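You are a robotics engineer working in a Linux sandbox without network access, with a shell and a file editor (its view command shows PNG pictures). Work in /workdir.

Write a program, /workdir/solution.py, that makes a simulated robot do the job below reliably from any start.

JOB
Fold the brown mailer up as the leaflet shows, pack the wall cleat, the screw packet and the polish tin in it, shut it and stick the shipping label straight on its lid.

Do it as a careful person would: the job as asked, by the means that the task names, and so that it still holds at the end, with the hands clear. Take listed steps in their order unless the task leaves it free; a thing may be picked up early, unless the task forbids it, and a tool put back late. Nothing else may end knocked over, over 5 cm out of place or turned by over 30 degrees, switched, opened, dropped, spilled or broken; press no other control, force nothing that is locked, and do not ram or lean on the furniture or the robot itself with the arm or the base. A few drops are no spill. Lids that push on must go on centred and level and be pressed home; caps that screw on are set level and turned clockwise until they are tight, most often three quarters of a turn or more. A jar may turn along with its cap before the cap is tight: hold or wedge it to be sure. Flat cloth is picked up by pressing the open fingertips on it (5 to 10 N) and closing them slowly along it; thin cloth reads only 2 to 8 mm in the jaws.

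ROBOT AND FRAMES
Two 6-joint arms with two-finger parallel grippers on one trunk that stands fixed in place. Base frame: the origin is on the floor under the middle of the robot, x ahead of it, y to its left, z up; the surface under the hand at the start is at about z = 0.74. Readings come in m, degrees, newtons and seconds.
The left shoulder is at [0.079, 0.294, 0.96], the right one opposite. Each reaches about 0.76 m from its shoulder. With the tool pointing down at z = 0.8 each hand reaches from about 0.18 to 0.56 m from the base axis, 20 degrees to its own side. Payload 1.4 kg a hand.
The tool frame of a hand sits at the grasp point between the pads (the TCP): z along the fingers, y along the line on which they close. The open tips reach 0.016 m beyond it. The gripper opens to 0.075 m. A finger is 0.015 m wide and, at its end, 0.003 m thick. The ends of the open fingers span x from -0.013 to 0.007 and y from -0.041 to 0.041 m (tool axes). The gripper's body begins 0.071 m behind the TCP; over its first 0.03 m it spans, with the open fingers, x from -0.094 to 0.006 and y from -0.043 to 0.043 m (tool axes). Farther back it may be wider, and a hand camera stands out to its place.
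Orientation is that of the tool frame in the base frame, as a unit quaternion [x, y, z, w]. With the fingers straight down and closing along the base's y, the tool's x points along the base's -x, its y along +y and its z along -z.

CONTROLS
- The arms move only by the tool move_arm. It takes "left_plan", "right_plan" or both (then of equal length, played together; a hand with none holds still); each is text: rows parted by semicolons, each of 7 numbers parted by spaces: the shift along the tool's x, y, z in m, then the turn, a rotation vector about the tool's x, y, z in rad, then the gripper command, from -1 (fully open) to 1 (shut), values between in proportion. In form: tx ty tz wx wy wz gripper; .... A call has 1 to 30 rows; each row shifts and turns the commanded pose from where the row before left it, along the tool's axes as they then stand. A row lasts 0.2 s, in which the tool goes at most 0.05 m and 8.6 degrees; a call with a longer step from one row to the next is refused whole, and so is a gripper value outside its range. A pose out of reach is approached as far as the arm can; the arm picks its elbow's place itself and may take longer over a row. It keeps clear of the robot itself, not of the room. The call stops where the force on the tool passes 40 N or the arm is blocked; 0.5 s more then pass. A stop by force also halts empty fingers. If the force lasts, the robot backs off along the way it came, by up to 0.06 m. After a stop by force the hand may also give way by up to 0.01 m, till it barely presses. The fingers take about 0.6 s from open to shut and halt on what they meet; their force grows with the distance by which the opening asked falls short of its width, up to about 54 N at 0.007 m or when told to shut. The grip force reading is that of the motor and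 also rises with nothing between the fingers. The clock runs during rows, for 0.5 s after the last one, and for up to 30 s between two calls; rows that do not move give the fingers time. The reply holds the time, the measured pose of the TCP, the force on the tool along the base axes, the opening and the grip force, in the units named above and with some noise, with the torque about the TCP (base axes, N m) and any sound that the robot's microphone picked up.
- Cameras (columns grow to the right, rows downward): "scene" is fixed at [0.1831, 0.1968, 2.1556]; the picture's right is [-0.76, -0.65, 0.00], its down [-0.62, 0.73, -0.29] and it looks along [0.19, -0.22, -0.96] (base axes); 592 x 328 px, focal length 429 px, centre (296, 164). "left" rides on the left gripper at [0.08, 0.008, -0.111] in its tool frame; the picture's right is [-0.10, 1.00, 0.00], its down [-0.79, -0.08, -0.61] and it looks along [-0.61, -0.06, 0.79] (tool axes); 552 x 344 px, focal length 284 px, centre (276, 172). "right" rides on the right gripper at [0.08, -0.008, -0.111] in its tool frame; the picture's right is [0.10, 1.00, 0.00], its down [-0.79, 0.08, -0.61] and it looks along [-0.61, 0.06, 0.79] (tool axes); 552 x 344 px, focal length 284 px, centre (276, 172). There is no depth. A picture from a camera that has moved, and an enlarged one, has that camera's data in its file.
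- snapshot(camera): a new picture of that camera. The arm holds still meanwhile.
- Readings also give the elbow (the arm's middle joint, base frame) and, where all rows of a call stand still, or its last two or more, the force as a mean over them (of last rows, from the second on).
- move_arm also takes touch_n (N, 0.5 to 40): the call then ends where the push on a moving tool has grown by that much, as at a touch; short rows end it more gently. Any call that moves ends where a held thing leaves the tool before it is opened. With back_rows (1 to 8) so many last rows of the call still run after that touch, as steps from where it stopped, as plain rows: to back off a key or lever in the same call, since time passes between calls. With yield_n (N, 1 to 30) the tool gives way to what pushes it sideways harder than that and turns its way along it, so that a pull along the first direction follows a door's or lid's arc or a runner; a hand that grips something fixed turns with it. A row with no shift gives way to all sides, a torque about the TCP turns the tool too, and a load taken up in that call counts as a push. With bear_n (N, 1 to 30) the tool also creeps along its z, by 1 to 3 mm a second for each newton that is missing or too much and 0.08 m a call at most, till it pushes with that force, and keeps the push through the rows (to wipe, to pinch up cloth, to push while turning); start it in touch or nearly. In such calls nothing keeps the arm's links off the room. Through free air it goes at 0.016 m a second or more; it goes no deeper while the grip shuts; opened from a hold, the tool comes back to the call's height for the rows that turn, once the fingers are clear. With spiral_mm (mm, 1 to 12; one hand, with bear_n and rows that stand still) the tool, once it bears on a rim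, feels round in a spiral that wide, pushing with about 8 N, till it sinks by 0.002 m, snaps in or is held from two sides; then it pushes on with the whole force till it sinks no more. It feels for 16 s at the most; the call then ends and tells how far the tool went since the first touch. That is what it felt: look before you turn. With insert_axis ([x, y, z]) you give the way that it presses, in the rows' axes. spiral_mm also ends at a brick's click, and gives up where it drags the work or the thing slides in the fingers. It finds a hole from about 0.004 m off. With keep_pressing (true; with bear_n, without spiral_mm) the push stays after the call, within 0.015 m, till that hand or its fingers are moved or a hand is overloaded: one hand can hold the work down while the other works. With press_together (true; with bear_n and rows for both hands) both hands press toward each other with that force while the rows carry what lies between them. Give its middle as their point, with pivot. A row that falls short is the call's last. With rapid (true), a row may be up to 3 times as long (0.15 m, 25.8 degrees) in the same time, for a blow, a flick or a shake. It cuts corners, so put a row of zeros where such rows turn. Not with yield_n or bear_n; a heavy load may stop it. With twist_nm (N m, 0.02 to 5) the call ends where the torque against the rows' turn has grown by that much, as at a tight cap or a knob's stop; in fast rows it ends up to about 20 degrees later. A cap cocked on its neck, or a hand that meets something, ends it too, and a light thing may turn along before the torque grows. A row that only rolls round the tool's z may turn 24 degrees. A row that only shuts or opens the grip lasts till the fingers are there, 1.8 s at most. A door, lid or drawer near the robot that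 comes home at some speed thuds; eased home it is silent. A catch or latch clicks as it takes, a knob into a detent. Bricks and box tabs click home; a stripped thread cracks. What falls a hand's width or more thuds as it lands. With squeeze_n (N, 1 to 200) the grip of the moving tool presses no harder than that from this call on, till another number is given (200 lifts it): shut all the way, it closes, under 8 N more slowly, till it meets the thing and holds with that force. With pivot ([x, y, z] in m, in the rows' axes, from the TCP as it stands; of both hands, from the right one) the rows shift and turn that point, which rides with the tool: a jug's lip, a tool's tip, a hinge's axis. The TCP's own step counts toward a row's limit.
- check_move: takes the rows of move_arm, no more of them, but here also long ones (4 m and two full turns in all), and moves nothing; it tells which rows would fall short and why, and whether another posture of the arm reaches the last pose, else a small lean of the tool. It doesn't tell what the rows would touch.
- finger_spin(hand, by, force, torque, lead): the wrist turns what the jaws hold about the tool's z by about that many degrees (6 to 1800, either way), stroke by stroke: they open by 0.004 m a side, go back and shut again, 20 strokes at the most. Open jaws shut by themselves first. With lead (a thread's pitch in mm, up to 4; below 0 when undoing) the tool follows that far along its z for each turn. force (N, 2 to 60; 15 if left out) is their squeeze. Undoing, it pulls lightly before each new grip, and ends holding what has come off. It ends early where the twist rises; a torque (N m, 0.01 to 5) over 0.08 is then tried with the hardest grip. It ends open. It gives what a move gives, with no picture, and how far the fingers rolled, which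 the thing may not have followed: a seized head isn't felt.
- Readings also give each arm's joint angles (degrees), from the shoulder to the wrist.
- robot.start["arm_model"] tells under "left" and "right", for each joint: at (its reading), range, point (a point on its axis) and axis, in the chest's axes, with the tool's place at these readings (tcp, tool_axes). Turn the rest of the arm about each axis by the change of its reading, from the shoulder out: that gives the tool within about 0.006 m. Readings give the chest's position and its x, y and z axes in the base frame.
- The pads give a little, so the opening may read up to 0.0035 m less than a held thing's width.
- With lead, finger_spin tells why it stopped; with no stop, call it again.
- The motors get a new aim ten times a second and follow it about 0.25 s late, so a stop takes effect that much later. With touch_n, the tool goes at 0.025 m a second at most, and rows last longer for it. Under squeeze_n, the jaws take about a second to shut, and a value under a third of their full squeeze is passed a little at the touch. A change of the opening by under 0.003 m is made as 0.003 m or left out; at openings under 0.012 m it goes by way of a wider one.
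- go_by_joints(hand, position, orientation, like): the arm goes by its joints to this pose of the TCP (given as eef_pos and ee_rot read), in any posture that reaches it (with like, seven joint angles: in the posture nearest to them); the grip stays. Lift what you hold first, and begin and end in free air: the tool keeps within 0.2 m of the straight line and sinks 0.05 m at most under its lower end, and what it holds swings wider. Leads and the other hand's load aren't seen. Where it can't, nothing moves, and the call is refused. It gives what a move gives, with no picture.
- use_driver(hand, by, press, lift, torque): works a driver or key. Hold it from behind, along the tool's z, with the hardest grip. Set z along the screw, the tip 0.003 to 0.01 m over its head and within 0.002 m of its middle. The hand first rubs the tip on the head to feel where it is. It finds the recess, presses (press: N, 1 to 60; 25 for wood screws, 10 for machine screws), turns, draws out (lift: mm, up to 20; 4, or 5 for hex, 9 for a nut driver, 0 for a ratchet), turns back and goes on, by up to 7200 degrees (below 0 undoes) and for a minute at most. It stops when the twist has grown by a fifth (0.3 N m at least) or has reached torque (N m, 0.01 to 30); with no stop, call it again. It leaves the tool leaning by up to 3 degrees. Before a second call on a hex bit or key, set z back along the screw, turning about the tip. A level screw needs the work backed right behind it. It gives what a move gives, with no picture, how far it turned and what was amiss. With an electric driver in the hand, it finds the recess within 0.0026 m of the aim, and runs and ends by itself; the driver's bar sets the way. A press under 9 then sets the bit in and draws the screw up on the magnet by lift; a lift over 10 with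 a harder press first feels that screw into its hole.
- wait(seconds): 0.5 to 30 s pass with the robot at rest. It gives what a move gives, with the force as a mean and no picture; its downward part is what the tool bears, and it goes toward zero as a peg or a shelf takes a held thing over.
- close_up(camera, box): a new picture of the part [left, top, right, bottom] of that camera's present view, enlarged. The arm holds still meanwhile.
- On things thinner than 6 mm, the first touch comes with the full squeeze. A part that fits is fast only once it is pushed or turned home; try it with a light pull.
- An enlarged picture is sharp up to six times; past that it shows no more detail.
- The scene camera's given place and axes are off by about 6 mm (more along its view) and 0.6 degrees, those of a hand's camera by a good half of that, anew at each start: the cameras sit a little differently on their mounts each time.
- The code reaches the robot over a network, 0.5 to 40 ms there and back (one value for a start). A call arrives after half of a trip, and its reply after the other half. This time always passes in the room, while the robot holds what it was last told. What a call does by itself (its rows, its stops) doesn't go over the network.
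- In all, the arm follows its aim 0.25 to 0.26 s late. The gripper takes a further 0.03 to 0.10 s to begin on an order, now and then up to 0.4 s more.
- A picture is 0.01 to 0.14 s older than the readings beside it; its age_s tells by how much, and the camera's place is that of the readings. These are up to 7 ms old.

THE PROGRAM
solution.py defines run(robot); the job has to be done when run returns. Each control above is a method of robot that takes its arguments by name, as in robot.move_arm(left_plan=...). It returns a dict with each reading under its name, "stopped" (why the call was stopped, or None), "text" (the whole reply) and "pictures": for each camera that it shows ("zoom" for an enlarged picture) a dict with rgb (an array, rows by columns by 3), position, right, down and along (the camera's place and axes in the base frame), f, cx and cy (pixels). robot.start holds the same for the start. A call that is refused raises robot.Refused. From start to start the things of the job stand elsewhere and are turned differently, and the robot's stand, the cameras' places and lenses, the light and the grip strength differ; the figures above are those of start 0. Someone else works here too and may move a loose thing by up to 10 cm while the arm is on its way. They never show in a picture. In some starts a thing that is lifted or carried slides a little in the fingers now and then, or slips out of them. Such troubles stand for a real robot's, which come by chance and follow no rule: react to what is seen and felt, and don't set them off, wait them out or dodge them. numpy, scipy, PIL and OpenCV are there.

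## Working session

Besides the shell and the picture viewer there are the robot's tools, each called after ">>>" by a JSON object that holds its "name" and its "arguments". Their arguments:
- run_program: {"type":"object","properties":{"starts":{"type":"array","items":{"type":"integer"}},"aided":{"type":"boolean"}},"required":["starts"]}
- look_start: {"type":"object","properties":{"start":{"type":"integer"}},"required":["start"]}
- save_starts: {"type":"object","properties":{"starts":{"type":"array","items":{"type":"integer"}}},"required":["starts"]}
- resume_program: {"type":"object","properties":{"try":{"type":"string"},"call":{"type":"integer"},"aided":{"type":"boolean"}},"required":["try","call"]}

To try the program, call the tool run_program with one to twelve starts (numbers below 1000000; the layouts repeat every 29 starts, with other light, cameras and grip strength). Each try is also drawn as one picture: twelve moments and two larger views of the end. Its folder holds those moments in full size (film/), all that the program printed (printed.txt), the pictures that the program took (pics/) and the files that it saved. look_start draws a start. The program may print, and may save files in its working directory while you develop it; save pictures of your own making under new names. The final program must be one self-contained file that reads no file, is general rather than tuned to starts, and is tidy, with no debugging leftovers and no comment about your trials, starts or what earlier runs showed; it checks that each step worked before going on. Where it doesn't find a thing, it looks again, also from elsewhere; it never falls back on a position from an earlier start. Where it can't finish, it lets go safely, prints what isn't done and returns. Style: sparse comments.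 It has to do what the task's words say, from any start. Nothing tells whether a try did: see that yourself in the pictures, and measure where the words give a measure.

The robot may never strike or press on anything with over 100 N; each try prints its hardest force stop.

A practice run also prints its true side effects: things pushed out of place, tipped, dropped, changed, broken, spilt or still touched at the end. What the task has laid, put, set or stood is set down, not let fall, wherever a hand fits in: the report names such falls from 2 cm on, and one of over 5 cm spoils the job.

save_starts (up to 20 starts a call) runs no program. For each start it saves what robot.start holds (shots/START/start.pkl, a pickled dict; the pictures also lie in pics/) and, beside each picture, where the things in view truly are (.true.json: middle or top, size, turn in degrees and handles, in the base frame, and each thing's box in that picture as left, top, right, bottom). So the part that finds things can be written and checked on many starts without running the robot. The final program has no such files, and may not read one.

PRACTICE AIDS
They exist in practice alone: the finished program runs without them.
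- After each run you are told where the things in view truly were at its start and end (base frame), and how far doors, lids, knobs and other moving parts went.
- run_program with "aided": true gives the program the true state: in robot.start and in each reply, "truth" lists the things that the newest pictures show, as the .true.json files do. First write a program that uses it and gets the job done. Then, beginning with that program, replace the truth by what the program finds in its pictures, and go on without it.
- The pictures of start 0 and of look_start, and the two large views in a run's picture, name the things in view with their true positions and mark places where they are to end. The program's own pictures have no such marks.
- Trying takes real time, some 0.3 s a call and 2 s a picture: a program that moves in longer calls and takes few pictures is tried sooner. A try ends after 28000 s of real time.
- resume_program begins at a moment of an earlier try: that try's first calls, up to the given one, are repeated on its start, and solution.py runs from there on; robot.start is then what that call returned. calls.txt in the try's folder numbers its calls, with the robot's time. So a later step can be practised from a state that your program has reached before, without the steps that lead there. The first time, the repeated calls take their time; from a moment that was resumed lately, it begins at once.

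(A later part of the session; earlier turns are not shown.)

```bash
cd /workdir && cat src/k_job.py && cat src/x_dev.py src/x1.py
```

```text
# ---------------------------------------------------------------- the job

def is_at(mailer, place, slack=1):
    d = gap(mailer.place, place)
    return norm(d[:2]) < 0.012 * slack and abs(np.degrees(d[5])) < 3.5 * slack


class Job:
    def __init__(self, robot):
        self.rig = Rig(robot)
        self.mailer = self.stations = None
        self.clicks = 0

    def see(self, angles=None, *free):
        self.mailer = observe(self.rig, self.mailer.folded(angles or {}), *free)

    def attempt(self, move, *args):
        """Makes a move; if it goes wrong the hands come home, so that what has come of it can be seen."""
        try:
            move(self.rig, *args)
            return True
        except Trouble as trouble:
            print(f'Looking again, as {trouble}')
            free_hands(self.rig, self.mailer)
            return False
        finally:
            self.rig.anchor()

    def stays(self, name, angle, move, *args):
        """Folds a panel and looks whether it stays near an angle."""
        felt = self.attempt(move, self.mailer, *args)
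        self.see({name: angle} if felt else {}, name)
        return 0.72 < self.mailer.angles[name] / angle < 1.45

    def crease(self, name, *args):
        if not any(self.stays(name, *args) for _ in range(3)):
            raise Trouble(f'the {name} does not stay folded')

    def pinch_flat(self, name, move, hand, carrier):
        """Folds a panel that is hard to see edge on; the jaws' width tells whether it lay flat on its carrier."""
        for _ in range(4):
            felt = self.attempt(move, self.mailer, hand)
            self.see({name: 92} if felt else {}, *carrier)
            if felt:
                return
        raise Trouble(f'the {name} does not get folded')

    def bring(self, place, slack):
        for _ in range(3):
            if not is_at(self.mailer, place, slack):
                self.attempt(draw_blank, self.mailer, place)
                self.see({}, 'back')

    def place_box(self, place):
        for _ in range(3):
            if not is_at(self.mailer, place, 2):
                self.attempt(move_box, self.mailer, place)
                self.see({}, 'lid')

    def look_round(self):
        rig = self.rig
        views = [View(rig.robot.start['pictures']['scene'], rig.gain['scene'])]
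        rig.move({hand: [(parked(hand), JAW)] for hand in HANDS}, rest=1)
        views.append(rig.look('scene'))
        rig.bench = Bench(views)
        for _ in range(3):
            self.mailer, agrees = calibrate(rig)
            if agrees:
                break
        else:
            raise Trouble('the cameras and the arms do not agree')
        for view in views:
            view.T = rig.scene.T
        rig.bench = Bench(views)
        locate_label(rig, self.mailer)
        travel(rig, 'right', parked('right'))
        self.stations = Stations(rig.bench)

    def lay_out(self):
        rig, stations = self.rig, self.stations
        for count in range(24):
            locate_items(rig, ITEMS, self.mailer)
            self.see()
            route = blank_route(rig.bench, self.mailer.place, stations.flat)
            box = Mailer(stations.packing, FORMED)
            move = Staging(rig, self.mailer, box, route, (stations.flat, stations.folding)).next_move()
            if move:
                self.attempt(rearrange, self.mailer, *move)
            elif is_at(self.mailer, stations.flat, 1.2 + count / 20):
                return
            else:
                self.attempt(steer_blank, route)
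        raise Trouble('the flat mailer does not get to where it can be folded')

    def fold_back(self):
        for hand in HANDS:
            self.crease(f'{hand} back ear', 92, crease_back_ear, hand)
        self.crease('back', 45, crease_back_wall, self.stations.folding)

    def fold_front(self):
        for count, (slack, push) in enumerate(((1.3, 9), (1, 13), (0.6, 11), (0.6, 13), (0.6, 15))):
            self.bring(self.stations.folding, slack)
            overhang = self.rig.bench.front - self.mailer.at(0, -134.3)[0]
            if overhang < (0.035 if count % 2 else 0.002) and self.attempt(ease_front_wall, self.mailer):
                self.see({'front': 25}, 'front', 'back')
                push = 0
            if self.stays('front', 85, crease_front_wall, push * (self.mailer.angles['front'] < 20)):
                break
        else:
            raise Trouble('the front wall does not stay folded')
        self.mailer.angles['front'] = 85
        for hand in HANDS:
            self.pinch_flat(f'{hand} front ear', crease_front_ear, hand, ())

    def side(self, hand):
        return Side(self.rig, self.mailer, hand)

    def hold_back_upright(self):
        """The side wall latches only over an ear that stands square."""
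        side, taken = self.side('right'), self.mailer.angles['back']
        pitch, asked, missing = max(taken - 50, -4), taken, 90.5 - taken
        pinch_ear(side, taken, (36, 38), pitch)
        for _ in range(3):
            swing_back_wall(side, taken, asked, asked + missing, (36, 38), pitch)
            self.see({'back': 88}, 'back')
            asked, missing = asked + missing, np.clip(88.5 - self.mailer.angles['back'], -4, 4)
            if abs(missing) < 1.5:
                break

    def latched(self):
        """The hands whose walls are home; each wall has two tabs that click."""
        return HANDS[:(self.rig.clicks - self.clicks + 1) // 2]

    def roll_wall(self, hand):
        if self.mailer.angles[f'{hand} outer']:
            straddle_wall(self.side(hand))
        else:
            roll_side_wall(self.rig, self.mailer, hand)
        latch_wall(self.side(hand), lambda: hand in self.latched())
        self.mailer.angles |= side_wall(hand)
        let_go(self.side(OTHER[hand]))
        withdraw(self.rig, OTHER[hand])

    def roll_walls(self, rig):
        """Rolls the side walls that are not latched yet; one hand steadies the box while the other works."""
        if self.latched():
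            grip_wall(self.side('left'))
        else:
            self.hold_back_upright()
            self.roll_wall('left')
        slide(rig, self.mailer, self.stations.last_wall, 'left')
        self.see({'back': 89, 'front': 88})
        self.roll_wall('right')
        slide(rig, self.mailer, self.stations.packing, 'right')
        let_go(self.side('right'), 0.04, 0.085)
        rig.go('right', parked('right'))

    def fold_sides(self):
        self.clicks = self.rig.clicks
        for _ in range(6):
            self.attempt(self.roll_walls)
            if self.latched() == HANDS:
                self.see(FORMED, 'lid')
                return self.place_box(self.stations.packing)
            self.see(side_wall('left') | {'back': 86} if self.latched() else {}, 'back')
            hand = HANDS[len(self.latched())]
            rolled = is_rolled(self.side(hand))
            self.see(side_wall(hand, rolled) | {'back': 86 if rolled or self.latched() else 45}, 'back')
        raise Trouble('the side walls do not get rolled in')

    def pack(self):
        rig, loose = self.rig, list(ITEMS)
        for _ in range(12):
            locate_items(rig, loose, self.mailer)
            name = loose[0]
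            grasp = best_grasp(rig, name, rig.bench.items[name], self.mailer, LEANS[name])
            move = None if grasp else Staging(rig, self.mailer, self.mailer).next_move()
            if grasp:
                self.attempt(carry, name, grasp, self.mailer)
            elif move:
                self.attempt(rearrange, self.mailer, *move)
            else:
                raise Trouble(f'the {name} is out of reach')
            self.see({}, 'lid')
            if is_packed(rig, self.mailer, name):
                del loose[0], rig.bench.items[name]
            if not loose:
                return
        raise Trouble(f'the {loose[0]} does not get into the box')

    def fold_lid(self):
        for hand, place in zip(HANDS, (self.stations.left_wing, self.stations.shutting)):
            self.place_box(place)
            self.pinch_flat(f'{hand} wing', crease_wing, hand, ['lid'])
        for _ in range(3):
            if self.attempt(crease_tuck, self.mailer):
                return self.see({'lid': -12, 'tuck': 84}, 'lid')
            self.see({}, 'lid')
        raise Trouble('the tuck does not get folded')

    def shut(self):
        is_shut(self.rig, self.mailer)
        for _ in range(4):
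            place, felt = self.mailer.place, self.attempt(shut_lid, self.mailer)
            self.see({'lid': 91 if felt else 35, 'back': 91, 'tuck': 90})
            if felt and is_at(self.mailer, place, 1.5) and is_shut(self.rig, self.mailer):
                return
        raise Trouble('the lid does not stay shut')

    def label(self):
        rig, tried = self.rig, []
        for _ in range(7):
            label = locate_label(rig, self.mailer)
            pinch, take, lay, spot, place = plan_label(rig, label, self.mailer.place, tried)
            dbg_note('plan', pinch.roll, pinch.lean, take, lay, heading(spot), place[:2, 3] * 1000, heading(place))
            if not is_at(self.mailer, place, 1.5):
                self.attempt(push_box, self.mailer, place)
                self.see()
                continue
            tried.append((pinch.roll, pinch.lean, take))
            if self.attempt(take_label, label, pinch, take):
                self.see()
                frame = self.mailer.place @ spot
                aim = aim_label(rig, pinch, lay, frame)
                if aim is not None or on_feeder(rig, label[:3, 3], self.mailer)[1] < 0.7:
                    break
                rig.go('right', (rig.goal('right'), JAW), rest=2)
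        else:
            raise Trouble('the label does not come off its feeder')
        self.attempt(lay_label, pinch, lay, frame, frame if aim is None else aim)
        spots = [(x * way, y) for y, way in ((33, 1), (0, -1), (-36, 1)) for x in (-30, 0, 30)]
        if not any(self.attempt(press_lid, self.mailer, spots) for _ in range(2)):
            raise Trouble('the label does not get pressed down')
        self.see()
        frame = self.mailer.place @ spot
        stuck, share = fit_label([rig.zoom(apply(frame, flat(rectangle(LABEL))), 0.03)], frame,
                                 vec(0.012, 0.012, 0.0005, 0.002, 0.002, 0.08), (14, 8, 4, 2, 1.5))
        dbg_note('stuck', round(share, 2), gap(frame, stuck)[:3] * 1000, np.degrees(gap(frame, stuck)[3:]))
        if share < 0.5 or abs(np.degrees(gap(frame, stuck)[5])) > 5:
            raise Trouble('the label does not lie straight on the lid')


STEPS = (Job.look_round, Job.lay_out, Job.fold_back, Job.fold_front, Job.fold_sides, Job.pack, Job.fold_lid, Job.shut, Job.label)

# ---- dev harness
import pickle, base64, traceback, builtins
np.set_printoptions(precision=1, suppress=True, linewidth=200)
LOGF = None; ROBOT = None
def print(*a, **k):
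    builtins.print(*a, **k, **({'file': LOGF, 'flush': True} if LOGF else {}))
class Counter:
    def __init__(s, robot, n=0):
        global ROBOT, LOGF
        s._r = robot; s.n = n; s.start = robot.start; s.Refused = robot.Refused; s.truth = {}; s.views = []; ROBOT = s; LOGF = open('log.txt', 'w')
    def __getattr__(s, name):
        f = getattr(s._r, name)
        def g(**kw):
            s.n += 1
            r = f(**kw)
            for t in r.get('truth', []) or []:
                s.truth[t['name']] = t; t['call'] = s.n
            for l in r.get('text', '').split('\n'):
                if any(w in l for w in ('click', 'thud', 'heard', 'crack')): print('  [%d] HEARD %s' % (s.n, l))
            if r.get('stopped'): print('  [%d] STOPPED %s' % (s.n, r['stopped']))
            return r
        return g
def plain(v):
    if isinstance(v, (Mailer, Stations, Bench)): return ('OBJ', type(v).__name__, vars(v))
    return v
def unplain(v):
    return mk(globals()[v[1]], v[2]) if isinstance(v, tuple) and len(v) == 3 and isinstance(v[0], str) and v[0] == 'OBJ' else v
def save(name, rig, **more):
    r = rig.robot
    st = dict(aim=rig.aim, grip=rig.grip, reply={k: v for k, v in rig.reply.items() if k not in ('pictures', 'arm_model')}, arm={h: vars(a) for h, a in rig.arm.items()},
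              scene={k: v for k, v in vars(rig.scene).items() if k in ('camera', 'f', 'centre', 'given', 'T', 'size')})
    st['extra'] = {k: plain(v) for k, v in vars(rig).items() if k not in ('robot', 'aim', 'grip', 'reply', 'arm', 'scene')}
    pickle.dump((r.n, st, {k: plain(v) for k, v in more.items()}), open('ck_%s.pkl' % name, 'wb'))
    print('CK', name, r.n, 't', rig.reply['time_s'])
def restore(robot):
    n, st, more = pickle.loads(base64.b64decode(STATE))
    rig = mk(Rig, dict(aim=st['aim'], grip=st['grip'], reply=st['reply'], arm={h: mk(Arm, a) for h, a in st['arm'].items()}, scene=mk(View, st['scene']), **{k: unplain(v) for k, v in st['extra'].items()}))
    rig.robot = Counter(robot, n) if robot else None
    for a in rig.arm.values(): vars(a).setdefault('shift', EZ * vars(a).get('lift', 0))
    for k, v in dict(laden=False, clicks=0, halted=set()).items(): vars(rig).setdefault(k, v)
    if rig.bench: vars(rig.bench).setdefault('sightings', {})
    return rig, {k: unplain(v) for k, v in more.items()}
def mk(c, d):
    o = c.__new__(c); vars(o).update(d); return o
SHORT = lambda n: n.replace('brown mailer ', '').replace('left ', 'L').replace('right ', 'R').replace(' wall', '').replace('wall ', '').replace('lid wing', 'wing').replace(' flap', '').replace('back ear', 'be').replace('front ear', 'fe')
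def fresh(k=1): return {n: t for n, t in ROBOT.truth.items() if t['call'] > ROBOT.n - k}
def truth_line(T):
    m = T.get('brown mailer')
    return '%s %s' % (m and '(%.0f %.0f %.0f %s)' % (m['centre'][0] * 1000, m['centre'][1] * 1000, m['yaw'], m['tilt']), ' '.join('%s=%.0f' % (SHORT(k), t['now']) for k, t in sorted(T.items()) if 'now' in t and abs(t['now']) > 2))
def tipat(rig, m, h, point=TIP):
    return apply(inv(m.place), apply(rig.where(h), point)) * 1000
def short(v):
    if isinstance(v, (float, np.floating)): return '%.2f' % v if abs(v) < 2 else '%.1f' % v
    if isinstance(v, tuple): return ' '.join(map(short, v))
    return str(v)
def dbg_note(*a): print('[%d]' % ROBOT.n, *map(short, a))
def dbg_travel(hand, room):
    if room < 20: dbg_note('tight travel', hand, room)
def dbg_seen(rig, m, share, free):
    dbg_note('seen', m.place[:2, 3] * 1000, heading(m.place), share, *['%s=%.0f' % (SHORT(k), m.angles[k]) for k in free], '|', truth_line(fresh()))
def dbg_item(rig, name, place, fit):
    t = fresh(2).get(name)
    dbg_note(' ', name[-6:], fit, place is not None and (place[:2, 3] * 1000, round(heading(place))), '|', t and (vec(*t['centre']) * 1000, t['yaw']))
CAMS = ()
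def dbg_label(rig, tag, frame):
    for c in CAMS: rig.look(c)
    t = fresh(len(CAMS)).get('shipping label')
    dbg_note(tag, apply(inv(frame), apply(rig.where('right'), TIP)) * 1000, rig.force('right'), rig.width('right') * 1000, t and (vec(*t['centre']) * 1000, t['yaw'], t['tilt']))
SHOW = None
def dbg(tag, side, cam=None):
    rig, h = side.rig, side.hand
    look = CAMS and (SHOW is None or tag.split()[0] in SHOW)
    if look:
        for c in CAMS: rig.look(h if c == 'hand' else c)
    dbg_note(' ', tag, h[0], tipat(rig, side.mailer, h) * (side.s, 1, 1), rig.force(h), 'w%.1f' % (rig.width(h) * 1000), truth_line(fresh(len(CAMS))) if look else '')
def dbl(tag, side, other, extra=None):
    rig = side.rig
    for c in CAMS: rig.look('right' if c == 'hand' else c)
    dbg_note(' ', tag, tipat(rig, side.mailer, 'right'), tipat(rig, side.mailer, 'left'), *[side.mailer.place[:3, :3].T @ extra[h] * 1000 for h in HANDS[::-1] if extra], truth_line(fresh(len(CAMS))) if CAMS else '')
def dev_run(robot, last=99):
    if 'STATE' in globals():
        rig, st = restore(robot); first = st.pop('k'); job = mk(Job, dict(dict(clicks=0), **st, rig=rig))
    else:
        job, first = Job(Counter(robot)), 0
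    for k, step in list(enumerate(STEPS))[first:last]:
        try: step(job)
        except Exception as e:
            print(traceback.format_exc()[-900:])
            builtins.print('FAILED', step.__name__, ROBOT.n, repr(e)[:200])
            for c in ('scene', 'left', 'right'): job.rig.look(c)
            print(truth_line(fresh(3)))
            return
        save(str(k + 1), job.rig, k=k + 1, **{n: v for n, v in vars(job).items() if n != 'rig'})
    builtins.print('DONE', ROBOT.n)
LOG=[]
_play=Rig.play
def _logged(self,tracks,**o):
    try: _play(self,tracks,**o)
    finally:
        LOG.append((self.robot.n,{h:self.aim[h].copy() for h in HANDS},{k:v for k,v in self.reply.items() if k not in('pictures','arm_model','truth')},o))
        pickle.dump(LOG,open('log.pkl','wb'))
Rig.play=_logged
def run(robot):
    dev_run(robot)
```

```bash
cd /workdir && cat src/a_geom.py src/b_arm.py src/c_mailer.py
```

```text
"""Folds a roll-end mailer, packs it, shuts it and labels it with two arms."""
import heapq
import itertools
import re

import cv2
import numpy as np
from scipy.ndimage import map_coordinates
from scipy.optimize import least_squares
from scipy.spatial.transform import Rotation

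MM = 0.001
TABLE = 0.74
HANDS = ('left', 'right')
SIDE = {'left': 1, 'right': -1}
OTHER = {'left': 'right', 'right': 'left'}
EX, EY, EZ = np.eye(3)


class Trouble(Exception):
    """A step did not work."""


def vec(*values):
    return np.array(values, float)


def norm(v):
    return float(np.linalg.norm(v))


def unit(v):
    return np.asarray(v, float) / norm(v)


def cosd(a):
    return np.cos(np.radians(a))


def sind(a):
    return np.sin(np.radians(a))


def wrap(degrees, period=360):
    return (degrees + period / 2) % period - period / 2


def rot(rotvec):
    return cv2.Rodrigues(np.asarray(rotvec, float))[0]


def rotvec(matrix):
    return Rotation.from_matrix(matrix).as_rotvec()


def turn(axis, degrees):
    return rot(unit(axis) * np.radians(degrees))


def pose(R=None, p=(0, 0, 0)):
    T = np.eye(4)
    T[:3, 3] = p
    if R is not None:
        T[:3, :3] = R
    return T


def inv(T):
    return pose(T[:3, :3].T, -T[:3, :3].T @ T[:3, 3])


def apply(T, points):
    return np.asarray(points, float) @ T[:3, :3].T + T[:3, 3]


def about(point, axis, degrees):
    R = turn(axis, degrees)
    return pose(R, point - R @ point)


def shifted(T, d):
    return pose(T[:3, :3], T[:3, 3] + d)


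def nudge(x):
    return pose(rot(x[3:6]), x[:3])


def gap(A, B):
    """Shift and rotation vector that lead from pose A to pose B, in A's axes."""
    D = inv(A) @ B
    return np.r_[D[:3, 3], rotvec(D[:3, :3])]


def blend(A, B, t):
    R = A[:3, :3] @ rot(t * rotvec(A[:3, :3].T @ B[:3, :3]))
    return pose(R, A[:3, 3] + t * (B[:3, 3] - A[:3, 3]))


def axes(z, x):
    z = unit(z)
    x = unit(np.asarray(x, float) - z * np.dot(x, z))
    return np.c_[x, np.cross(z, x), z]


def on_table(x, y, yaw):
    return pose(turn(EZ, yaw), (x, y, TABLE))


def flat(points, z=0.0):
    return np.c_[points, np.full(len(points), z)]


def heading(T):
    return float(np.degrees(np.arctan2(T[1, 0], T[0, 0])))


# ---------------------------------------------------------------- arms

TIP = vec(0, 0, 16) * MM
CORNER = vec(5, 0, 16) * MM  # where leaning fingertips touch
JAW = 0.075
MOVING = [0, 1, 3, 4, 5, 6]


FINGER = np.array([(x, y, z) for z in np.linspace(16, -55, 9) for y in (0, 2.5 + (16 - z) / 4)
                   for x in np.linspace(np.interp(-z, (-16, 35, 55), (-6, -58, -94)), 6, 4)]) * MM
PALM = np.array([(x, y, z) for x in np.linspace(-94, 6, 5) for y in np.linspace(-45, 45, 4) for z in (-64, -95)]
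                + [(x, y, z) for x in (35, 65, 95) for y in (-21, 21) for z in (-96, -126)]) * MM


def tool(R, at, point=TIP):
    """The hand's pose with axes R that puts its given point at a place."""
    return pose(R, np.asarray(at, float) - R @ point)


class Arm:
    """Closed-form kinematics of one arm, with the offsets of its joint readings."""

    def __init__(self, hand, start):
        model = start['arm_model'][hand]
        points = np.array(model['point'])[MOVING] + start['chest position']
        self.hand, self.side = hand, SIDE[hand]
        self.limits = np.radians(np.array(model['range'])[MOVING])
        self.base = vec(points[0, 0], points[0, 1], points[1, 2])
        self.offset = np.zeros(6)
        self.shift = np.zeros(3)
        self.mount = np.eye(4)

    SHOULDER, UPPER, FORE, WRIST = 0.02, 0.264, vec(0.245, 0.06), 0.074
    HAND = vec(0.044, 0, 0.1663)
    STIFFNESS = vec(200, 250, 200, 16, 16, 9)
    HOME = np.radians((0, 20, 88, 72, 90, 0))

    def chain(self, q):
        """Tool pose and the places of shoulder, elbow, wrist pitch and wrist yaw."""
        R1 = rot(EZ * (-self.side * q[0]))
        shoulder = self.base + R1[:, 0] * self.SHOULDER
        elbow = shoulder + R1 @ vec(np.sin(q[1]), 0, np.cos(q[1])) * self.UPPER
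        R3 = R1 @ rot(EY * (q[1] + q[2] - np.pi / 2))
        pitch = elbow + R3 @ vec(self.FORE[0], 0, self.FORE[1])
        R4 = R3 @ rot(EY * q[3])
        wrist = pitch + R4[:, 0] * self.WRIST
        R = R4 @ rot(EZ * (self.side * (q[4] - np.pi / 2))) @ rot(EX * (-self.side * q[5])) @ np.c_[-EZ, EY, EX]
        return pose(R, wrist + R @ self.HAND), (shoulder, elbow, pitch, wrist), R4

    def forward(self, q):
        return self.chain(q)[0]

    def inverse(self, T):
        """Joint angles for a pose, and how far inside their ranges they are (degrees)."""
        R = T[:3, :3]
        w = T[:3, 3] - R @ self.HAND - self.base
        yaw = np.arctan2(w[1], w[0])
        R = rot(-EZ * yaw) @ R
        pitch = np.pi / 2 + np.arctan2(-R[0, 2], -R[2, 2])
        swing = np.arcsin(np.clip(R[1, 2], -1, 1))
        rest = rot(-EZ * swing) @ rot(-EY * pitch) @ R
        roll = np.arctan2(rest[2, 1], rest[1, 1])
        x = np.hypot(w[0], w[1]) - self.SHOULDER - self.WRIST * np.cos(pitch)
        z = w[2] + self.WRIST * np.sin(pitch)
        fore, reach = norm(self.FORE), np.hypot(x, z)
        c = (reach ** 2 - self.UPPER ** 2 - fore ** 2) / (2 * self.UPPER * fore)
        bend = np.arccos(np.clip(c, -1, 1))
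        q1 = np.arctan2(x, z) - np.arctan2(fore * np.sin(bend), self.UPPER + fore * np.cos(bend))
        q2 = bend + np.arctan2(self.FORE[1], self.FORE[0])
        q = vec(-self.side * yaw, q1, q2, pitch - q1 - q2 + np.pi / 2,
                np.pi / 2 + self.side * swing, -self.side * roll)
        room = np.minimum(q - self.offset - self.limits[:, 0], self.limits[:, 1] - q + self.offset).min()
        return q, float(np.degrees(min(room, 0.6 * (bend - 0.15) - max(c - 1, 0))))

    def adjust(self, offset, shift, mount):
        """Takes over a calibration; in the home posture the wrist's offsets turn the hand without shifting it."""
        bent = self.forward(self.HOME + offset * (0, 0, 0, 1, 1, 1))
        self.offset, self.shift, self.mount = offset.copy(), shift + (self.forward(self.HOME) - bent)[:3, 3], nudge(mount)

    def to_true(self, T):
        return shifted(self.forward(self.inverse(T)[0] + self.offset), self.shift)

    def to_read(self, T):
        return self.forward(self.inverse(shifted(T, -self.shift))[0] - self.offset)

    def room(self, T):
        return self.inverse(T)[1]

    def pushing(self, T, force, point=TIP):
        """The pose to ask of the soft joints so that the hand, standing at T, pushes with a force."""
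        q = self.inverse(T)[0]
        here = apply(self.forward(q), point)
        torque = [(apply(self.forward(q + d), point) - here) @ force / 1e-5 for d in np.eye(6) * 1e-5]
        return self.forward(q + torque / self.STIFFNESS)

    def spheres(self, T, jaw):
        """Centres and radii that stand for the hand, the wrist and the forearm."""
        _, (_, elbow, pitch, wrist), R = self.chain(self.inverse(T)[0])
        hand = np.vstack([(FINGER + EY * jaw / 2) * (1, s, 1) for s in (-1, 1)] + [PALM])
        links = np.vstack([np.linspace(elbow, pitch, 7), np.linspace(pitch, wrist + T[:3, 2] * 0.05, 5),
                           wrist + R[:, 2] * 0.04, wrist + R[:, 2] * 0.075])
        return np.vstack([apply(T, hand), links]), np.r_[np.zeros(len(hand)), np.full(len(links), 0.035)]

# ---------------------------------------------------------------- the mailer's shape

CARD = 3 * MM


def both_sides(half):
    return half + [(-x, y) for x, y in half[::-1]]


def blank_panels():
    """name: (parent, hinge point, hinge axis, outline). x runs to the right, y to the lid; mm."""
    panels = {
        'floor': (None, (0, 0), (1, 0), both_sides([(103.3, -65.6), (103.3, 65.6)])),
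        'front': ('floor', (0, -65.6), (-1, 0), both_sides([(100.4, -134.3), (100.4, -65.6)])),
        'back': ('floor', (0, 65.6), (1, 0), both_sides([(100.4, 65.6), (100.4, 134.5)])),
        'lid': ('back', (0, 134.5), (1, 0), both_sides([(92.4, 134.5), (92.4, 262.4)])),
        'tuck': ('lid', (0, 262.4), (1, 0), both_sides(
            [(87.5, 262.4), (87.5, 303), (85.8, 311.5), (81, 318.8), (74, 323.7), (65.5, 325.4)])),
    }
    ear = [(100.4, 69), (157.5, 69), (161.5, 73), (161.5, 117), (137, 130.4), (100.4, 132.7)]
    sided = {
        'outer': ('floor', 103.3, [(103.3, -66.8), (172.4, -66.8), (172.4, 66.8), (103.3, 66.8)]),
        'top': ('outer', 172.4, [(172.4, -62.6), (179.1, -62.4), (179.1, 62.4), (172.4, 62.6)]),
        'inner': ('top', 179.1, [(179.1, -62.4), (246.4, -60), (246.4, -48), (249.4, -46), (249.4, -24),
                                 (246.4, -22), (246.4, 22), (249.4, 24), (249.4, 46), (246.4, 48),
                                 (246.4, 60), (179.1, 62.4)]),
        'back ear': ('back', 100.4, ear),
        'front ear': ('front', 100.4, [(x, -y) for x, y in ear[::-1]]),
        'wing': ('lid', 92.4, [(92.4, 138), (103, 139.8), (112, 143.5), (121, 149.8), (130, 158.5), (138, 168.5),
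                               (145, 179.5), (152, 191.5), (152, 234.8), (92.4, 255.5)]),
    }
    for name, (parent, x, outline) in sided.items():
        for hand in HANDS:
            s = -SIDE[hand]
            panels[f'{hand} {name}'] = (f'{hand} {parent}' if parent in sided else parent, (s * x, 0), (0, -s),
                                        [(s * u, v) for u, v in outline][::s])
    return {name: (parent, vec(*point, 1.5) * MM, vec(*axis, 0), np.array(outline, float) * MM)
            for name, (parent, point, axis, outline) in panels.items()}


PANELS = blank_panels()
NAMES = list(PANELS)
FORMED = {'front': 88, 'back': 89} | {f'{hand} {part}': angle for hand in HANDS for part, angle in (
    ('front ear', 90), ('back ear', 90), ('outer', 90), ('top', 80), ('inner', 100))}


def side_wall(hand, rolled=True):
    return {f'{hand} {part}': FORMED[f'{hand} {part}'] * rolled for part in ('outer', 'top', 'inner')}


def inside(outline, points):
    """Which of the 2-D points lie within a polygon."""
    a, b = outline, np.roll(outline, -1, 0)
    x, y = points[..., 0, None], points[..., 1, None]
    spans = (a[:, 1] > y) != (b[:, 1] > y)
    cross = a[:, 0] + (y - a[:, 1]) * (b[:, 0] - a[:, 0]) / (b[:, 1] - a[:, 1] + 1e-12)
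    return (spans & (x < cross)).sum(-1) % 2 == 1


def distance_to(outline, points):
    """How far 2-D points lie outside a polygon."""
    a, d = outline, np.roll(outline, -1, 0) - outline
    t = np.clip(((points[:, None] - a) * d).sum(-1) / (d * d).sum(-1), 0, 1)
    return np.linalg.norm(points[:, None] - a - t[..., None] * d, axis=-1).min(1) * ~inside(outline, points)


def rim_samples(step=4 * MM):
    """Points on the cut edges: panel index, place and outward normal in the flat blank."""
    index, places, normals = [], [], []
    for k, name in enumerate(NAMES):
        outline = PANELS[name][3]
        for a, b in zip(outline, np.roll(outline, -1, 0)):
            if norm(b - a) < 5 * MM:
                continue
            count, along = max(1, int(norm(b - a) / step)), unit(b - a)
            for t in (np.arange(count) + 0.5) / count:
                index.append(k)
                places.append(np.r_[a + t * (b - a), CARD / 2])
                normals.append((along[1], -along[0], 0))
    return np.array(index), np.array(places), np.array(normals)


RIM_PANEL, RIM, RIM_OUT = rim_samples()


class Mailer:
    """Where the mailer's floor lies and how far each panel is folded (degrees)."""

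    def __init__(self, place, angles=None):
        self.place = place
        self.angles = dict.fromkeys(NAMES, 0.0) | (angles or {})

    def folded(self, angles):
        return Mailer(self.place, self.angles | angles)

    def frames(self):
        frames = {}
        for name, (parent, point, axis, _) in PANELS.items():
            frames[name] = frames[parent] @ about(point, axis, self.angles[name]) if parent else self.place
        return frames

    def corners(self):
        return {name: apply(frame, flat(PANELS[name][3], CARD / 2)) for name, frame in self.frames().items()}

    def at(self, x, y, z=0.0, panel='floor'):
        frame = self.place if panel == 'floor' else self.frames()[panel]
        return apply(frame, vec(x, y, z) * MM)

    def way(self, x, y, z=0.0):
        return self.place[:3, :3] @ vec(x, y, z)

    def clearance(self, centres, radii):
        """The least room between spheres and the panels that stand up."""
        least = np.inf
        for name, frame in self.frames().items():
            if frame[2, 2] < 0.95:
                p = apply(inv(frame), centres)
                least = min(least, (np.hypot(distance_to(PANELS[name][3], p[:, :2]), p[:, 2] - CARD / 2) - radii).min())
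        return least - CARD / 2

    def hidden(self, eye, points, frames, but=None):
        """Which points have card between them and the eye."""
        covered = np.zeros(len(points), bool)
        for k, name in enumerate(NAMES):
            back = inv(frames[name])
            e, p = apply(back, eye), apply(back, points)
            t = (CARD / 2 - e[2]) / (p[:, 2] - e[2] + 1e-12)
            before = (t > 0) & ((1 - t) * np.linalg.norm(p - e, axis=1) > 2 * MM)
            if but is not None:
                before &= but != k
            covered[before] |= inside(PANELS[name][3], (e + t[:, None] * (p - e))[before, :2])
        return covered
```

```bash
cd /workdir && cat src/d_vision.py src/e_rig.py
```

```text
# ---------------------------------------------------------------- seeing

MAT = vec(77, 90, 81)  # the colour to which the table's green mat is balanced


def greenness(rgb):
    return 1 - (rgb[..., 0] + rgb[..., 2] + 4) / (2 * rgb[..., 1] + 4)


def balance(rgb):
    """Channel gains that take out a camera's colour cast, or None where it sees too little of the mat."""
    smooth = cv2.GaussianBlur(rgb.astype(np.float32), (0, 0), 2)
    mat = smooth[(greenness(smooth) > 0.08) & (smooth[..., 1] > 0.5 * np.median(smooth[..., 1]))]
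    return MAT / np.median(mat, 0) if len(mat) > 4000 else None


class View:
    """A picture with its camera's pose T (columns: right, down, along)."""

    def __init__(self, picture, gain=None):
        self.rgb = picture['rgb'].astype(np.float32) * np.float32(1 if gain is None else gain)
        self.f, self.centre = picture['f'], vec(picture['cx'], picture['cy'])
        u, _, vt = np.linalg.svd(np.c_[picture['right'], picture['down'], picture['along']])
        self.given = pose(u @ vt, picture['position'])
        self.T = self.given
        self.size = vec(*self.rgb.shape[1::-1])
        smooth = cv2.GaussianBlur(self.rgb, (0, 0), 0.7)
        self.light = smooth.mean(2)
        self.warm = (smooth[..., 0] - smooth[..., 1]) / (self.light + 10)
        self.yellow = (smooth[..., 1] - smooth[..., 2]) / (self.light + 10)
        self.green = greenness(cv2.GaussianBlur(self.rgb, (0, 0), 1.2))

    def project(self, points, T=None):
        d = apply(inv(self.T if T is None else T), points)
        return self.centre + self.f * d[..., :2] / np.maximum(d[..., 2:], 1e-3)

    def rays(self, pixels):
        d = (np.asarray(pixels, float) - self.centre) / self.f
        return np.concatenate([d, np.ones(d.shape[:-1] + (1,))], -1) @ self.T[:3, :3].T

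    def on_level(self, pixels, z):
        d = self.rays(pixels)
        return self.T[:3, 3] + d * ((z - self.T[2, 3]) / d[..., 2:])

    def sample(self, image, pixels, outside=np.nan):
        return map_coordinates(image, [pixels[..., 1] - 0.5, pixels[..., 0] - 0.5], order=1, cval=outside)


def grid(low, high, step, z):
    x, y = np.meshgrid(np.arange(low[0], high[0], step), np.arange(low[1], high[1], step))
    return np.stack([x, y, np.full_like(x, z)], -1)


def stencil(outlines, yaw, step, half):
    shape = np.zeros((2 * half + 1,) * 2, np.uint8)
    for outline in outlines:
        corners = outline @ turn(EZ, yaw)[:2, :2].T / step + half
        cv2.fillPoly(shape, [np.round(corners * 16).astype(np.int32)], 1, shift=4)
    return shape.astype(np.float32)


def card_evidence(view, points):
    """1 where the picture shows card at these points, -1 where it shows the mat."""
    pixels = view.project(points)
    warm, yellow = view.sample(view.warm, pixels, 0), view.sample(view.yellow, pixels, 0)
    return np.float32((warm > 0.08) & (warm < 0.32) & (yellow > 0.1)) - (warm < -0.08)


def shadows(view, mailer):
    """What each panel covers of the table for this camera, from the mailer's middle."""
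    return {name: (view.on_level(view.project(corners), TABLE) - mailer.place[:3, 3])[:, :2]
            for name, corners in mailer.corners().items()}


def find_mailer(view, mailer, turns):
    """Best match of the mailer's shape, turned by one of these angles, to the card in view; and its score."""
    step, low, half = 4 * MM, vec(-0.3, -0.95), 100
    evidence = card_evidence(view, grid(low, (1.2, 0.85), step, TABLE))
    best = (None, -np.inf)
    for angle in turns:
        place = mailer.place @ pose(turn(EZ, angle))
        shape = stencil(shadows(view, Mailer(place, mailer.angles)).values(), 0, step, half)
        ring = cv2.dilate(shape, np.ones((9, 9), np.uint8)) - shape
        _, score, _, spot = cv2.minMaxLoc(cv2.matchTemplate(evidence, shape - ring, cv2.TM_CCORR))
        score /= shape.sum() + ring.sum()
        if score > best[1]:
            best = (Mailer(on_table(*(low + (vec(*spot) + half) * step), heading(place)), mailer.angles), score)
    return best


def fold_angle(view, mailer, name, angles):
    """The angle of a panel that best explains where card is seen; of equally good ones, the nearest to the expected."""
    step, half = 2 * MM, 200
    evidence = card_evidence(view, grid((-half * step,) * 2, ((half + 0.5) * step,) * 2, step, 0) + mailer.place[:3, 3])
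    evidence -= 0.4 * (evidence == 0)
    return max(angles, key=lambda angle: (stencil(shadows(view, mailer.folded({name: angle})).values(), 0, step, half)
                                          * evidence).sum() - 1.5 * abs(angle - mailer.angles[name]))


def rim_in_view(view, mailer, T):
    """The edge points that stand out against the background, and their outward normals."""
    frames = mailer.frames()
    stack = np.array([frames[name] for name in NAMES])[RIM_PANEL]
    points = np.einsum('nij,nj->ni', stack[:, :3, :3], RIM) + stack[:, :3, 3]
    out, up = np.einsum('nij,nj->ni', stack[:, :3, :3], RIM_OUT), stack[:, :3, 2]
    sight = T[:3, 3] - points
    lean = -np.sign((sight * out).sum(1) * (sight * up).sum(1))
    return points + up * (lean * CARD / 2)[:, None], out, up, frames


def edge_offsets(view, pixels, normals, span):
    """Along each normal, how far off the step from card colour to another lies, and its height."""
    s = np.arange(-span - 2, span + 2.01, 0.5)
    line = pixels[:, None] + s[:, None] * normals[:, None]
    warm = view.sample(view.warm, line)
    lit = view.sample(view.light, line, 0) > 0.4 * np.percentile(view.light, 75)
    drop = np.nan_to_num(warm[:, :-4] - warm[:, 4:]) * (lit[:, :-4] & lit[:, 4:] & (warm[:, :-4] < 0.5))
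    k, rows = np.clip(drop.argmax(1), 2, drop.shape[1] - 3), np.arange(len(pixels))
    near = np.stack([drop[rows, k + j] for j in range(-2, 3)], 1).clip(0) ** 2
    return s[2:-2][k] + 0.5 * (near @ np.arange(-2, 3)) / (near.sum(1) + 1e-9), drop[rows, k]


def fit_flat(views, mailer, spans, sd=(0.01, 0.05)):
    """Fits one camera's pose to the blank's outline: pose, its information matrix, points that fit."""
    T = start = views[0].T
    prior = np.diag(np.repeat(sd, 3) ** -2.0)
    flat = ~np.any([inside(panel[3], (RIM + 5 * MM * RIM_OUT)[:, :2]) for panel in PANELS.values()], 0)
    for span in spans:
        points, out, up, _ = rim_in_view(views[0], mailer, T)
        found = []
        for view in views:
            pixels = view.project(points, T)
            along = view.project(points + np.cross(up, out) * MM, T) - pixels
            normals = along[:, ::-1] * (1, -1) / (np.linalg.norm(along, axis=1)[:, None] + 1e-9)
            normals *= np.sign(((view.project(points + out * MM, T) - pixels) * normals).sum(1))[:, None]
            offset, height = edge_offsets(view, pixels, normals, span)
            ok = flat & (height > 0.1)
            found.append((view, points[ok], normals[ok], ((pixels * normals).sum(1) + offset)[ok]))

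        def misfit(T):
            return np.concatenate([(v.project(p, T) * n).sum(1) - aim for v, p, n, aim in found])

        for _ in range(4):
            r = misfit(T)
            J = np.stack([(misfit(T @ nudge(d)) - r) / 1e-5 for d in np.eye(6) * 1e-5], 1)
            w = 1 / (1 + (r / (0.15 * span)) ** 2) / (0.3 * span) ** 2
            info = J.T @ (J * w[:, None])
            T = T @ nudge(-np.linalg.solve(info + prior, J.T @ (w * r) + prior @ gap(start, T)))
    return T, info, int((np.abs(r) < 1).sum())


def fingertips(views):
    """Where a hand's camera sees the two open fingers' points, which stay dark in all of its views."""
    view, spots = views[0], []
    steady = np.percentile([view.light for view in views], 65, axis=0)
    for side in (-1, 1):
        point = vec(5, side * 38.3, 16) * MM
        pixel, behind = view.project(apply(view.hand, [point, point - EZ * 5 * MM + EY * side * MM]))
        scale = view.f / 284
        patch = pixel + grid((-32 * scale,) * 2, (32 * scale,) * 2, 0.25 * scale, 0)[..., :2]
        light = view.sample(steady, patch, 255)
        dark = light < np.percentile(light, (2, 60)).mean()
        _, parts, stats, _ = cv2.connectedComponentsWithStats(np.uint8(dark))
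        finger = patch[parts == 1 + stats[1:, cv2.CC_STAT_AREA].argmax()]
        depth = finger @ unit(pixel - behind)
        spots.append(finger[depth > depth.max() - 1.5 * scale].mean(0))
    return (np.array(spots) - view.centre) / view.f


def rim_points(mailer):
    frames = mailer.frames()
    stack = np.array([frames[name] for name in NAMES])[RIM_PANEL]
    return np.einsum('nij,nj->ni', stack[:, :3, :3], RIM) + stack[:, :3, 3]


def refit(views, mailer, free=(), spans=(20, 12, 6, 3, 2), sd=(0.01, 0.05, 15)):
    """Fits the mailer's place and the free panels' angles to its outline; also the share of it that fits."""
    spread = np.r_[sd[0], sd[0], sd[1], [sd[2]] * len(free)]

    def varied(x):
        return Mailer(mailer.place @ nudge(vec(x[0], x[1], 0, 0, 0, x[2])),
                      mailer.angles | {name: mailer.angles[name] + d for name, d in zip(free, x[3:])})

    x = np.zeros(len(spread))
    for span in spans:
        guess, found, expected = varied(x), [], 0
        for view in views:
            points, out, up, frames = rim_in_view(view, guess, view.T)
            pixels = view.project(points)
            along = view.project(points + np.cross(up, out) * MM) - pixels
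            normals = along[:, ::-1] * (1, -1) / (np.linalg.norm(along, axis=1)[:, None] + 1e-9)
            normals *= np.sign(((view.project(points + out * MM) - pixels) * normals).sum(1))[:, None]
            offset, height = edge_offsets(view, pixels, normals, span)
            eye = view.T[:3, 3]
            behind = view.on_level(pixels + normals * 4, TABLE - 5 * MM)
            ok = ~guess.hidden(eye, behind, frames)
            expected += ok.sum()
            ok &= height > 0.1
            found.append((view, ok, (points - rim_points(guess))[ok], normals[ok],
                          ((pixels * normals).sum(1) + offset)[ok]))

        def misfit(x):
            rim = rim_points(varied(x))
            return np.concatenate([(v.project(rim[ok] + d) * n).sum(1) - aim for v, ok, d, n, aim in found])

        for _ in range(3):
            r = misfit(x)
            J = np.stack([(misfit(x + d) - r) / 1e-3 for d in np.diag(spread) * 1e-3], 1)
            w = 1 / (1 + (r / (0.15 * span)) ** 2) / (0.3 * span) ** 2
            x = x - spread * np.linalg.solve(J.T @ (J * w[:, None]) + np.eye(len(x)), J.T @ (w * r) + x / spread)
    return varied(x), (np.abs(r) < 1.2).sum() / (expected + 1)

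# ---------------------------------------------------------------- moving

DOWN = axes(-EZ, -EX)


def leaning(yaw, lean):
    """Hand axes with the fingers leaning toward a heading, closing level and across it."""
    return turn(EZ, yaw) @ turn(EY, -lean) @ DOWN


def grip_for(width):
    return float(np.clip(1 - 2 * width / JAW, -1, 1))


class Rig:
    """The robot in calibrated coordinates."""

    def __init__(self, robot):
        self.robot, self.reply = robot, robot.start
        self.arm = {hand: Arm(hand, robot.start) for hand in HANDS}
        self.aim = {hand: self.read(hand) for hand in HANDS}
        self.grip = dict.fromkeys(HANDS, -1.0)
        self.bench, self.laden, self.clicks, self.halted = None, False, 0, set()
        pictures = robot.start['pictures']
        self.gain = {camera: balance(picture['rgb']) for camera, picture in pictures.items()}
        self.scene = View(pictures['scene'])
        for hand in HANDS:
            self.arm[hand].camera = inv(self.read(hand)) @ View(pictures[hand]).given

    def call(self, control, **arguments):
        reply = getattr(self.robot, control)(**arguments)
        self.clicks += reply['text'].count('click')
        return reply

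    def read(self, hand):
        return pose(Rotation.from_quat(self.reply[hand + '_ee_rot']).as_matrix(), self.reply[hand + '_eef_pos'])

    def where(self, hand):
        return self.arm[hand].to_true(self.read(hand))

    def goal(self, hand):
        return self.arm[hand].to_true(self.aim[hand])

    def force(self, hand):
        return np.array(self.reply.get(hand + '_mean force', self.reply[hand + '_contact_force']))

    def width(self, hand):
        return self.reply[hand + '_grip_width']

    def ease(self, hand, T, mailer=None, jaw=JAW, spare=0):
        """The least of a hand's room to the things about it (mm; they may come nearer by spare) and to its joints' ends."""
        arm = self.arm[hand]
        centres, radii = arm.spheres(T, jaw)
        radii = radii - (np.linalg.norm(centres - T[:3, 3], axis=1) < 0.025 + jaw / 2) * 8 * MM
        trunk = np.maximum(centres[:, 0] - 0.162, centres[:, 2] - 0.862)
        rooms = [(trunk - radii).min(), (centres[:, 2] - radii - TABLE)[2 * len(FINGER):].min()]
        rooms += [thing.clearance(centres, radii) + spare * MM for thing in (mailer, self.bench) if thing]
        return min(min(rooms) / MM, 3 * arm.room(T))

    def move(self, paths, step=0.04, swing=7.5, rest=0, **options):
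        """Plays lists of poses, or of (pose, jaw width), one list for each hand."""
        tracks = {hand: [] for hand in paths}
        last = {hand: self.goal(hand) for hand in paths}
        for k in range(max(map(len, paths.values()))):
            legs, count = {}, 1
            for hand, path in paths.items():
                target = path[min(k, len(path) - 1)]
                if isinstance(target, tuple):
                    target, self.grip[hand] = target[0], grip_for(target[1])
                d = gap(last[hand], target)
                count = max(count, int(np.ceil(max(norm(d[:3]) / step, np.degrees(norm(d[3:])) / swing) - 1e-3)))
                legs[hand] = target
            for hand, target in legs.items():
                tracks[hand] += [(self.arm[hand].to_read(blend(last[hand], target, (i + 1) / count)), self.grip[hand])
                                 for i in range(count)]
                last[hand] = target
        for track in tracks.values():
            track += track[-1:] * rest
        self.play(tracks, **options)

    def play(self, tracks, **options):
        while any(tracks.values()):
            plans, aim = {}, dict(self.aim)
            for hand, track in tracks.items():
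                rows = []
                for target, grip in track[:30]:
                    d = gap(aim[hand], target)
                    d *= min(1, 0.0495 / (norm(d[:3]) + 1e-9), 0.149 / (norm(d[3:]) + 1e-9))
                    rows.append(' '.join(f'{v:.6f}' for v in (*d, grip)))
                    aim[hand] = aim[hand] @ nudge(d)
                plans[hand + '_plan'] = ';'.join(rows)
            try:
                self.reply = self.call('move_arm', **plans, **options)
            except self.robot.Refused as refusal:
                raise Trouble(f'a move was refused: {refusal}') from None
            self.aim, done, stopped, text = aim, 30, self.reply['stopped'], self.reply['text']
            if stopped or 'out of reach' in text:
                self.aim |= {hand: self.read(hand) for hand in tracks}
                self.halted |= set(tracks)
                slipped = re.search(r'row (\d+).*left the tool', stopped or '')
                short = re.search(r'out of reach.*?row (\d+).*short by ([\d.]+) m and ([\d.]+)', text)
                if slipped and not self.laden:
                    done = int(slipped[1])
                elif short and not stopped and float(short[2]) < 0.013 and float(short[3]) < 8:
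                    done = int(short[1])
                else:
                    raise Trouble(stopped or 'a pose was out of reach')
            for track in tracks.values():
                del track[:done]

    def anchor(self):
        """After a stop the commanded pose is known only roughly; a move by the joints sets it anew."""
        for hand in sorted(self.halted):
            T = self.aim[hand]
            try:
                self.reply = self.call('go_by_joints', hand=hand, like=list(self.reply[hand + '_joint angles']),
                                       position=T[:3, 3].tolist(), orientation=Rotation.from_matrix(T[:3, :3]).as_quat().tolist())
            except self.robot.Refused:
                continue
            self.halted.remove(hand)

    def go(self, hand, *path, **options):
        self.move({hand: list(path)}, **options)

    def pause(self, seconds):
        self.reply = self.call('wait', seconds=seconds)

    def look(self, camera, box=None):
        if box is None:
            picture = self.call('snapshot', camera=camera)['pictures'][camera]
        else:
            picture = self.call('close_up', camera=camera, box=[int(v) for v in box])['pictures']['zoom']
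        if self.gain[camera] is None:
            self.gain[camera] = balance(picture['rgb'])
        view = View(picture, self.gain[camera])
        if camera == 'scene':
            view.T = self.scene.T
        else:
            arm = self.arm[camera]
            view.read = view.given @ inv(arm.camera)
            view.hand = arm.to_true(view.read)
            view.T = view.hand @ arm.camera @ arm.mount
        return view

    def zoom(self, points, margin=0.02):
        """An enlarged picture of the scene camera that holds these points."""
        pixels = self.scene.project(points)
        pad = margin * self.scene.f / norm(np.mean(points, 0) - self.scene.T[:3, 3])
        size = self.scene.size
        half = size / 2 * np.clip(((np.ptp(pixels, axis=0) + 2 * pad) / size).max(), 1 / 6, 1)
        middle = np.clip((pixels.min(0) + pixels.max(0)) / 2, half, size - half)
        return self.look('scene', np.r_[middle - half, middle + half])


def parked(hand):
    return tool(turn(EZ, SIDE[hand] * 5) @ DOWN, (0.27, SIDE[hand] * 0.32, 0.96))


def apart(rig, left, right):
    """The room between the two arms at these poses (mm)."""
    (a, r), (b, s) = rig.arm['left'].spheres(left, 0), rig.arm['right'].spheres(right, 0.01)
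    return (np.linalg.norm(a[:, None] - b, axis=2) - r[:, None] - s).min() / MM


def settle(rig, hand, T, jaw, tolerance=2 * MM, extra=(0, 0, 0)):
    """Brings the fingertips to T; returns the shift that makes up for the joints' sag."""
    extra = vec(*extra)
    for _ in range(3):
        rig.go(hand, (shifted(T, extra), jaw), step=0.015, rest=1)
        short = apply(T, TIP) - apply(rig.where(hand), TIP)
        if norm(short) < tolerance:
            break
        extra += 0.8 * short
    return extra


def bear_down(rig, poses, extra, force):
    """Sets hands down at poses on a surface and lowers their shifts until each one bears on it."""
    rig.move({hand: [shifted(T, extra[hand])] for hand, T in poses.items()}, step=0.006)
    for _ in range(5):
        rig.move({hand: [shifted(rig.arm[hand].pushing(T, -EZ * force, CORNER), extra[hand])] for hand, T in poses.items()},
                 step=0.005, rest=2)
        light = [hand for hand in poses if rig.force(hand)[2] < force + 1.5]
        if not light:
            break
        for hand in light:
            extra[hand] = extra[hand] - EZ * 1.5 * MM


def travel(rig, hand, target, mailer=None, jaw=None):
    """Goes to a pose by the roomiest of a few ways, turning as the joints would."""
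    arm, start = rig.arm[hand], rig.goal(hand)
    a, b, shift = arm.inverse(start)[0], arm.inverse(target)[0], target[:3, 3] - start[:3, 3]
    shares = np.linspace(0, 1, 3 + int(max(norm(shift) / 0.03, np.degrees(np.abs(b - a)).max() / 6.5)))[1:]
    line = [pose(arm.forward(a + t * (b - a))[:3, :3], start[:3, 3] + t * shift) for t in shares[:-1]]
    other, best = {OTHER[hand]: rig.goal(OTHER[hand])}, (-np.inf, None)
    for z, (x, y) in itertools.product((0, 0.05), ((0, 0), (0, 0.05), (-0.05, 0.1), (-0.08, 0), (0.05, 0))):
        way = [shifted(T, np.sin(np.pi * t) * vec(x, arm.side * y, z)) for T, t in zip(line, shares)]
        least = min(min(rig.ease(hand, T, mailer), apart(rig, **other, **{hand: T})) for T in way)
        if least > best[0] + 3:
            best = (least, way)
        if least > 30:
            break
    dbg_travel(hand, best[0])
    rig.go(hand, *[T if jaw is None else (T, jaw) for T in best[1] + [target]], rest=1)


def free_hands(rig, mailer):
    """Opens the fingers a little, backs them out of whatever they were at and brings the hands home."""
    rig.laden = False
    for hand in HANDS:
        for way in (-rig.where(hand)[:3, 2] * 0.06, EZ * 0.06, EZ * 0.1):
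            T = rig.where(hand)
            if norm(T[:3, 3] - parked(hand)[:3, 3]) < 0.02:
                break
            try:
                rig.go(hand, (T, min(rig.width(hand) + 0.014, JAW)), rest=2, squeeze_n=200)
                rig.go(hand, shifted(T, way), step=0.012)
                travel(rig, hand, parked(hand), mailer, JAW)
            except Trouble:
                continue


def observe(rig, mailer, *free):
    """Looks where the mailer lies now and how the named panels stand."""
    def fit(guess):
        view = rig.zoom(np.vstack([rim_points(guess), rim_points(guess.folded(dict.fromkeys(free[:1], 0)))]))
        seen, share = refit([view], guess, free)
        for name in free:
            angle = fold_angle(view, seen, name, seen.angles[name] + np.arange(-100, 41, 5))
            if abs(angle - seen.angles[name]) > 20:
                seen, share = max((seen, share), refit([view], seen.folded({name: angle}), free), key=lambda found: found[1])
        return seen, share

    seen, share = fit(mailer)
    if share < 0.45:
        guess, _ = find_mailer(rig.look('scene'), mailer, range(-60, 61, 3))
        seen, share = max((seen, share), fit(guess), key=lambda found: found[1])
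    dbg_seen(rig, seen, share, free)
    if share < 0.17:
        raise Trouble('the mailer does not look as it should')
    return seen
```

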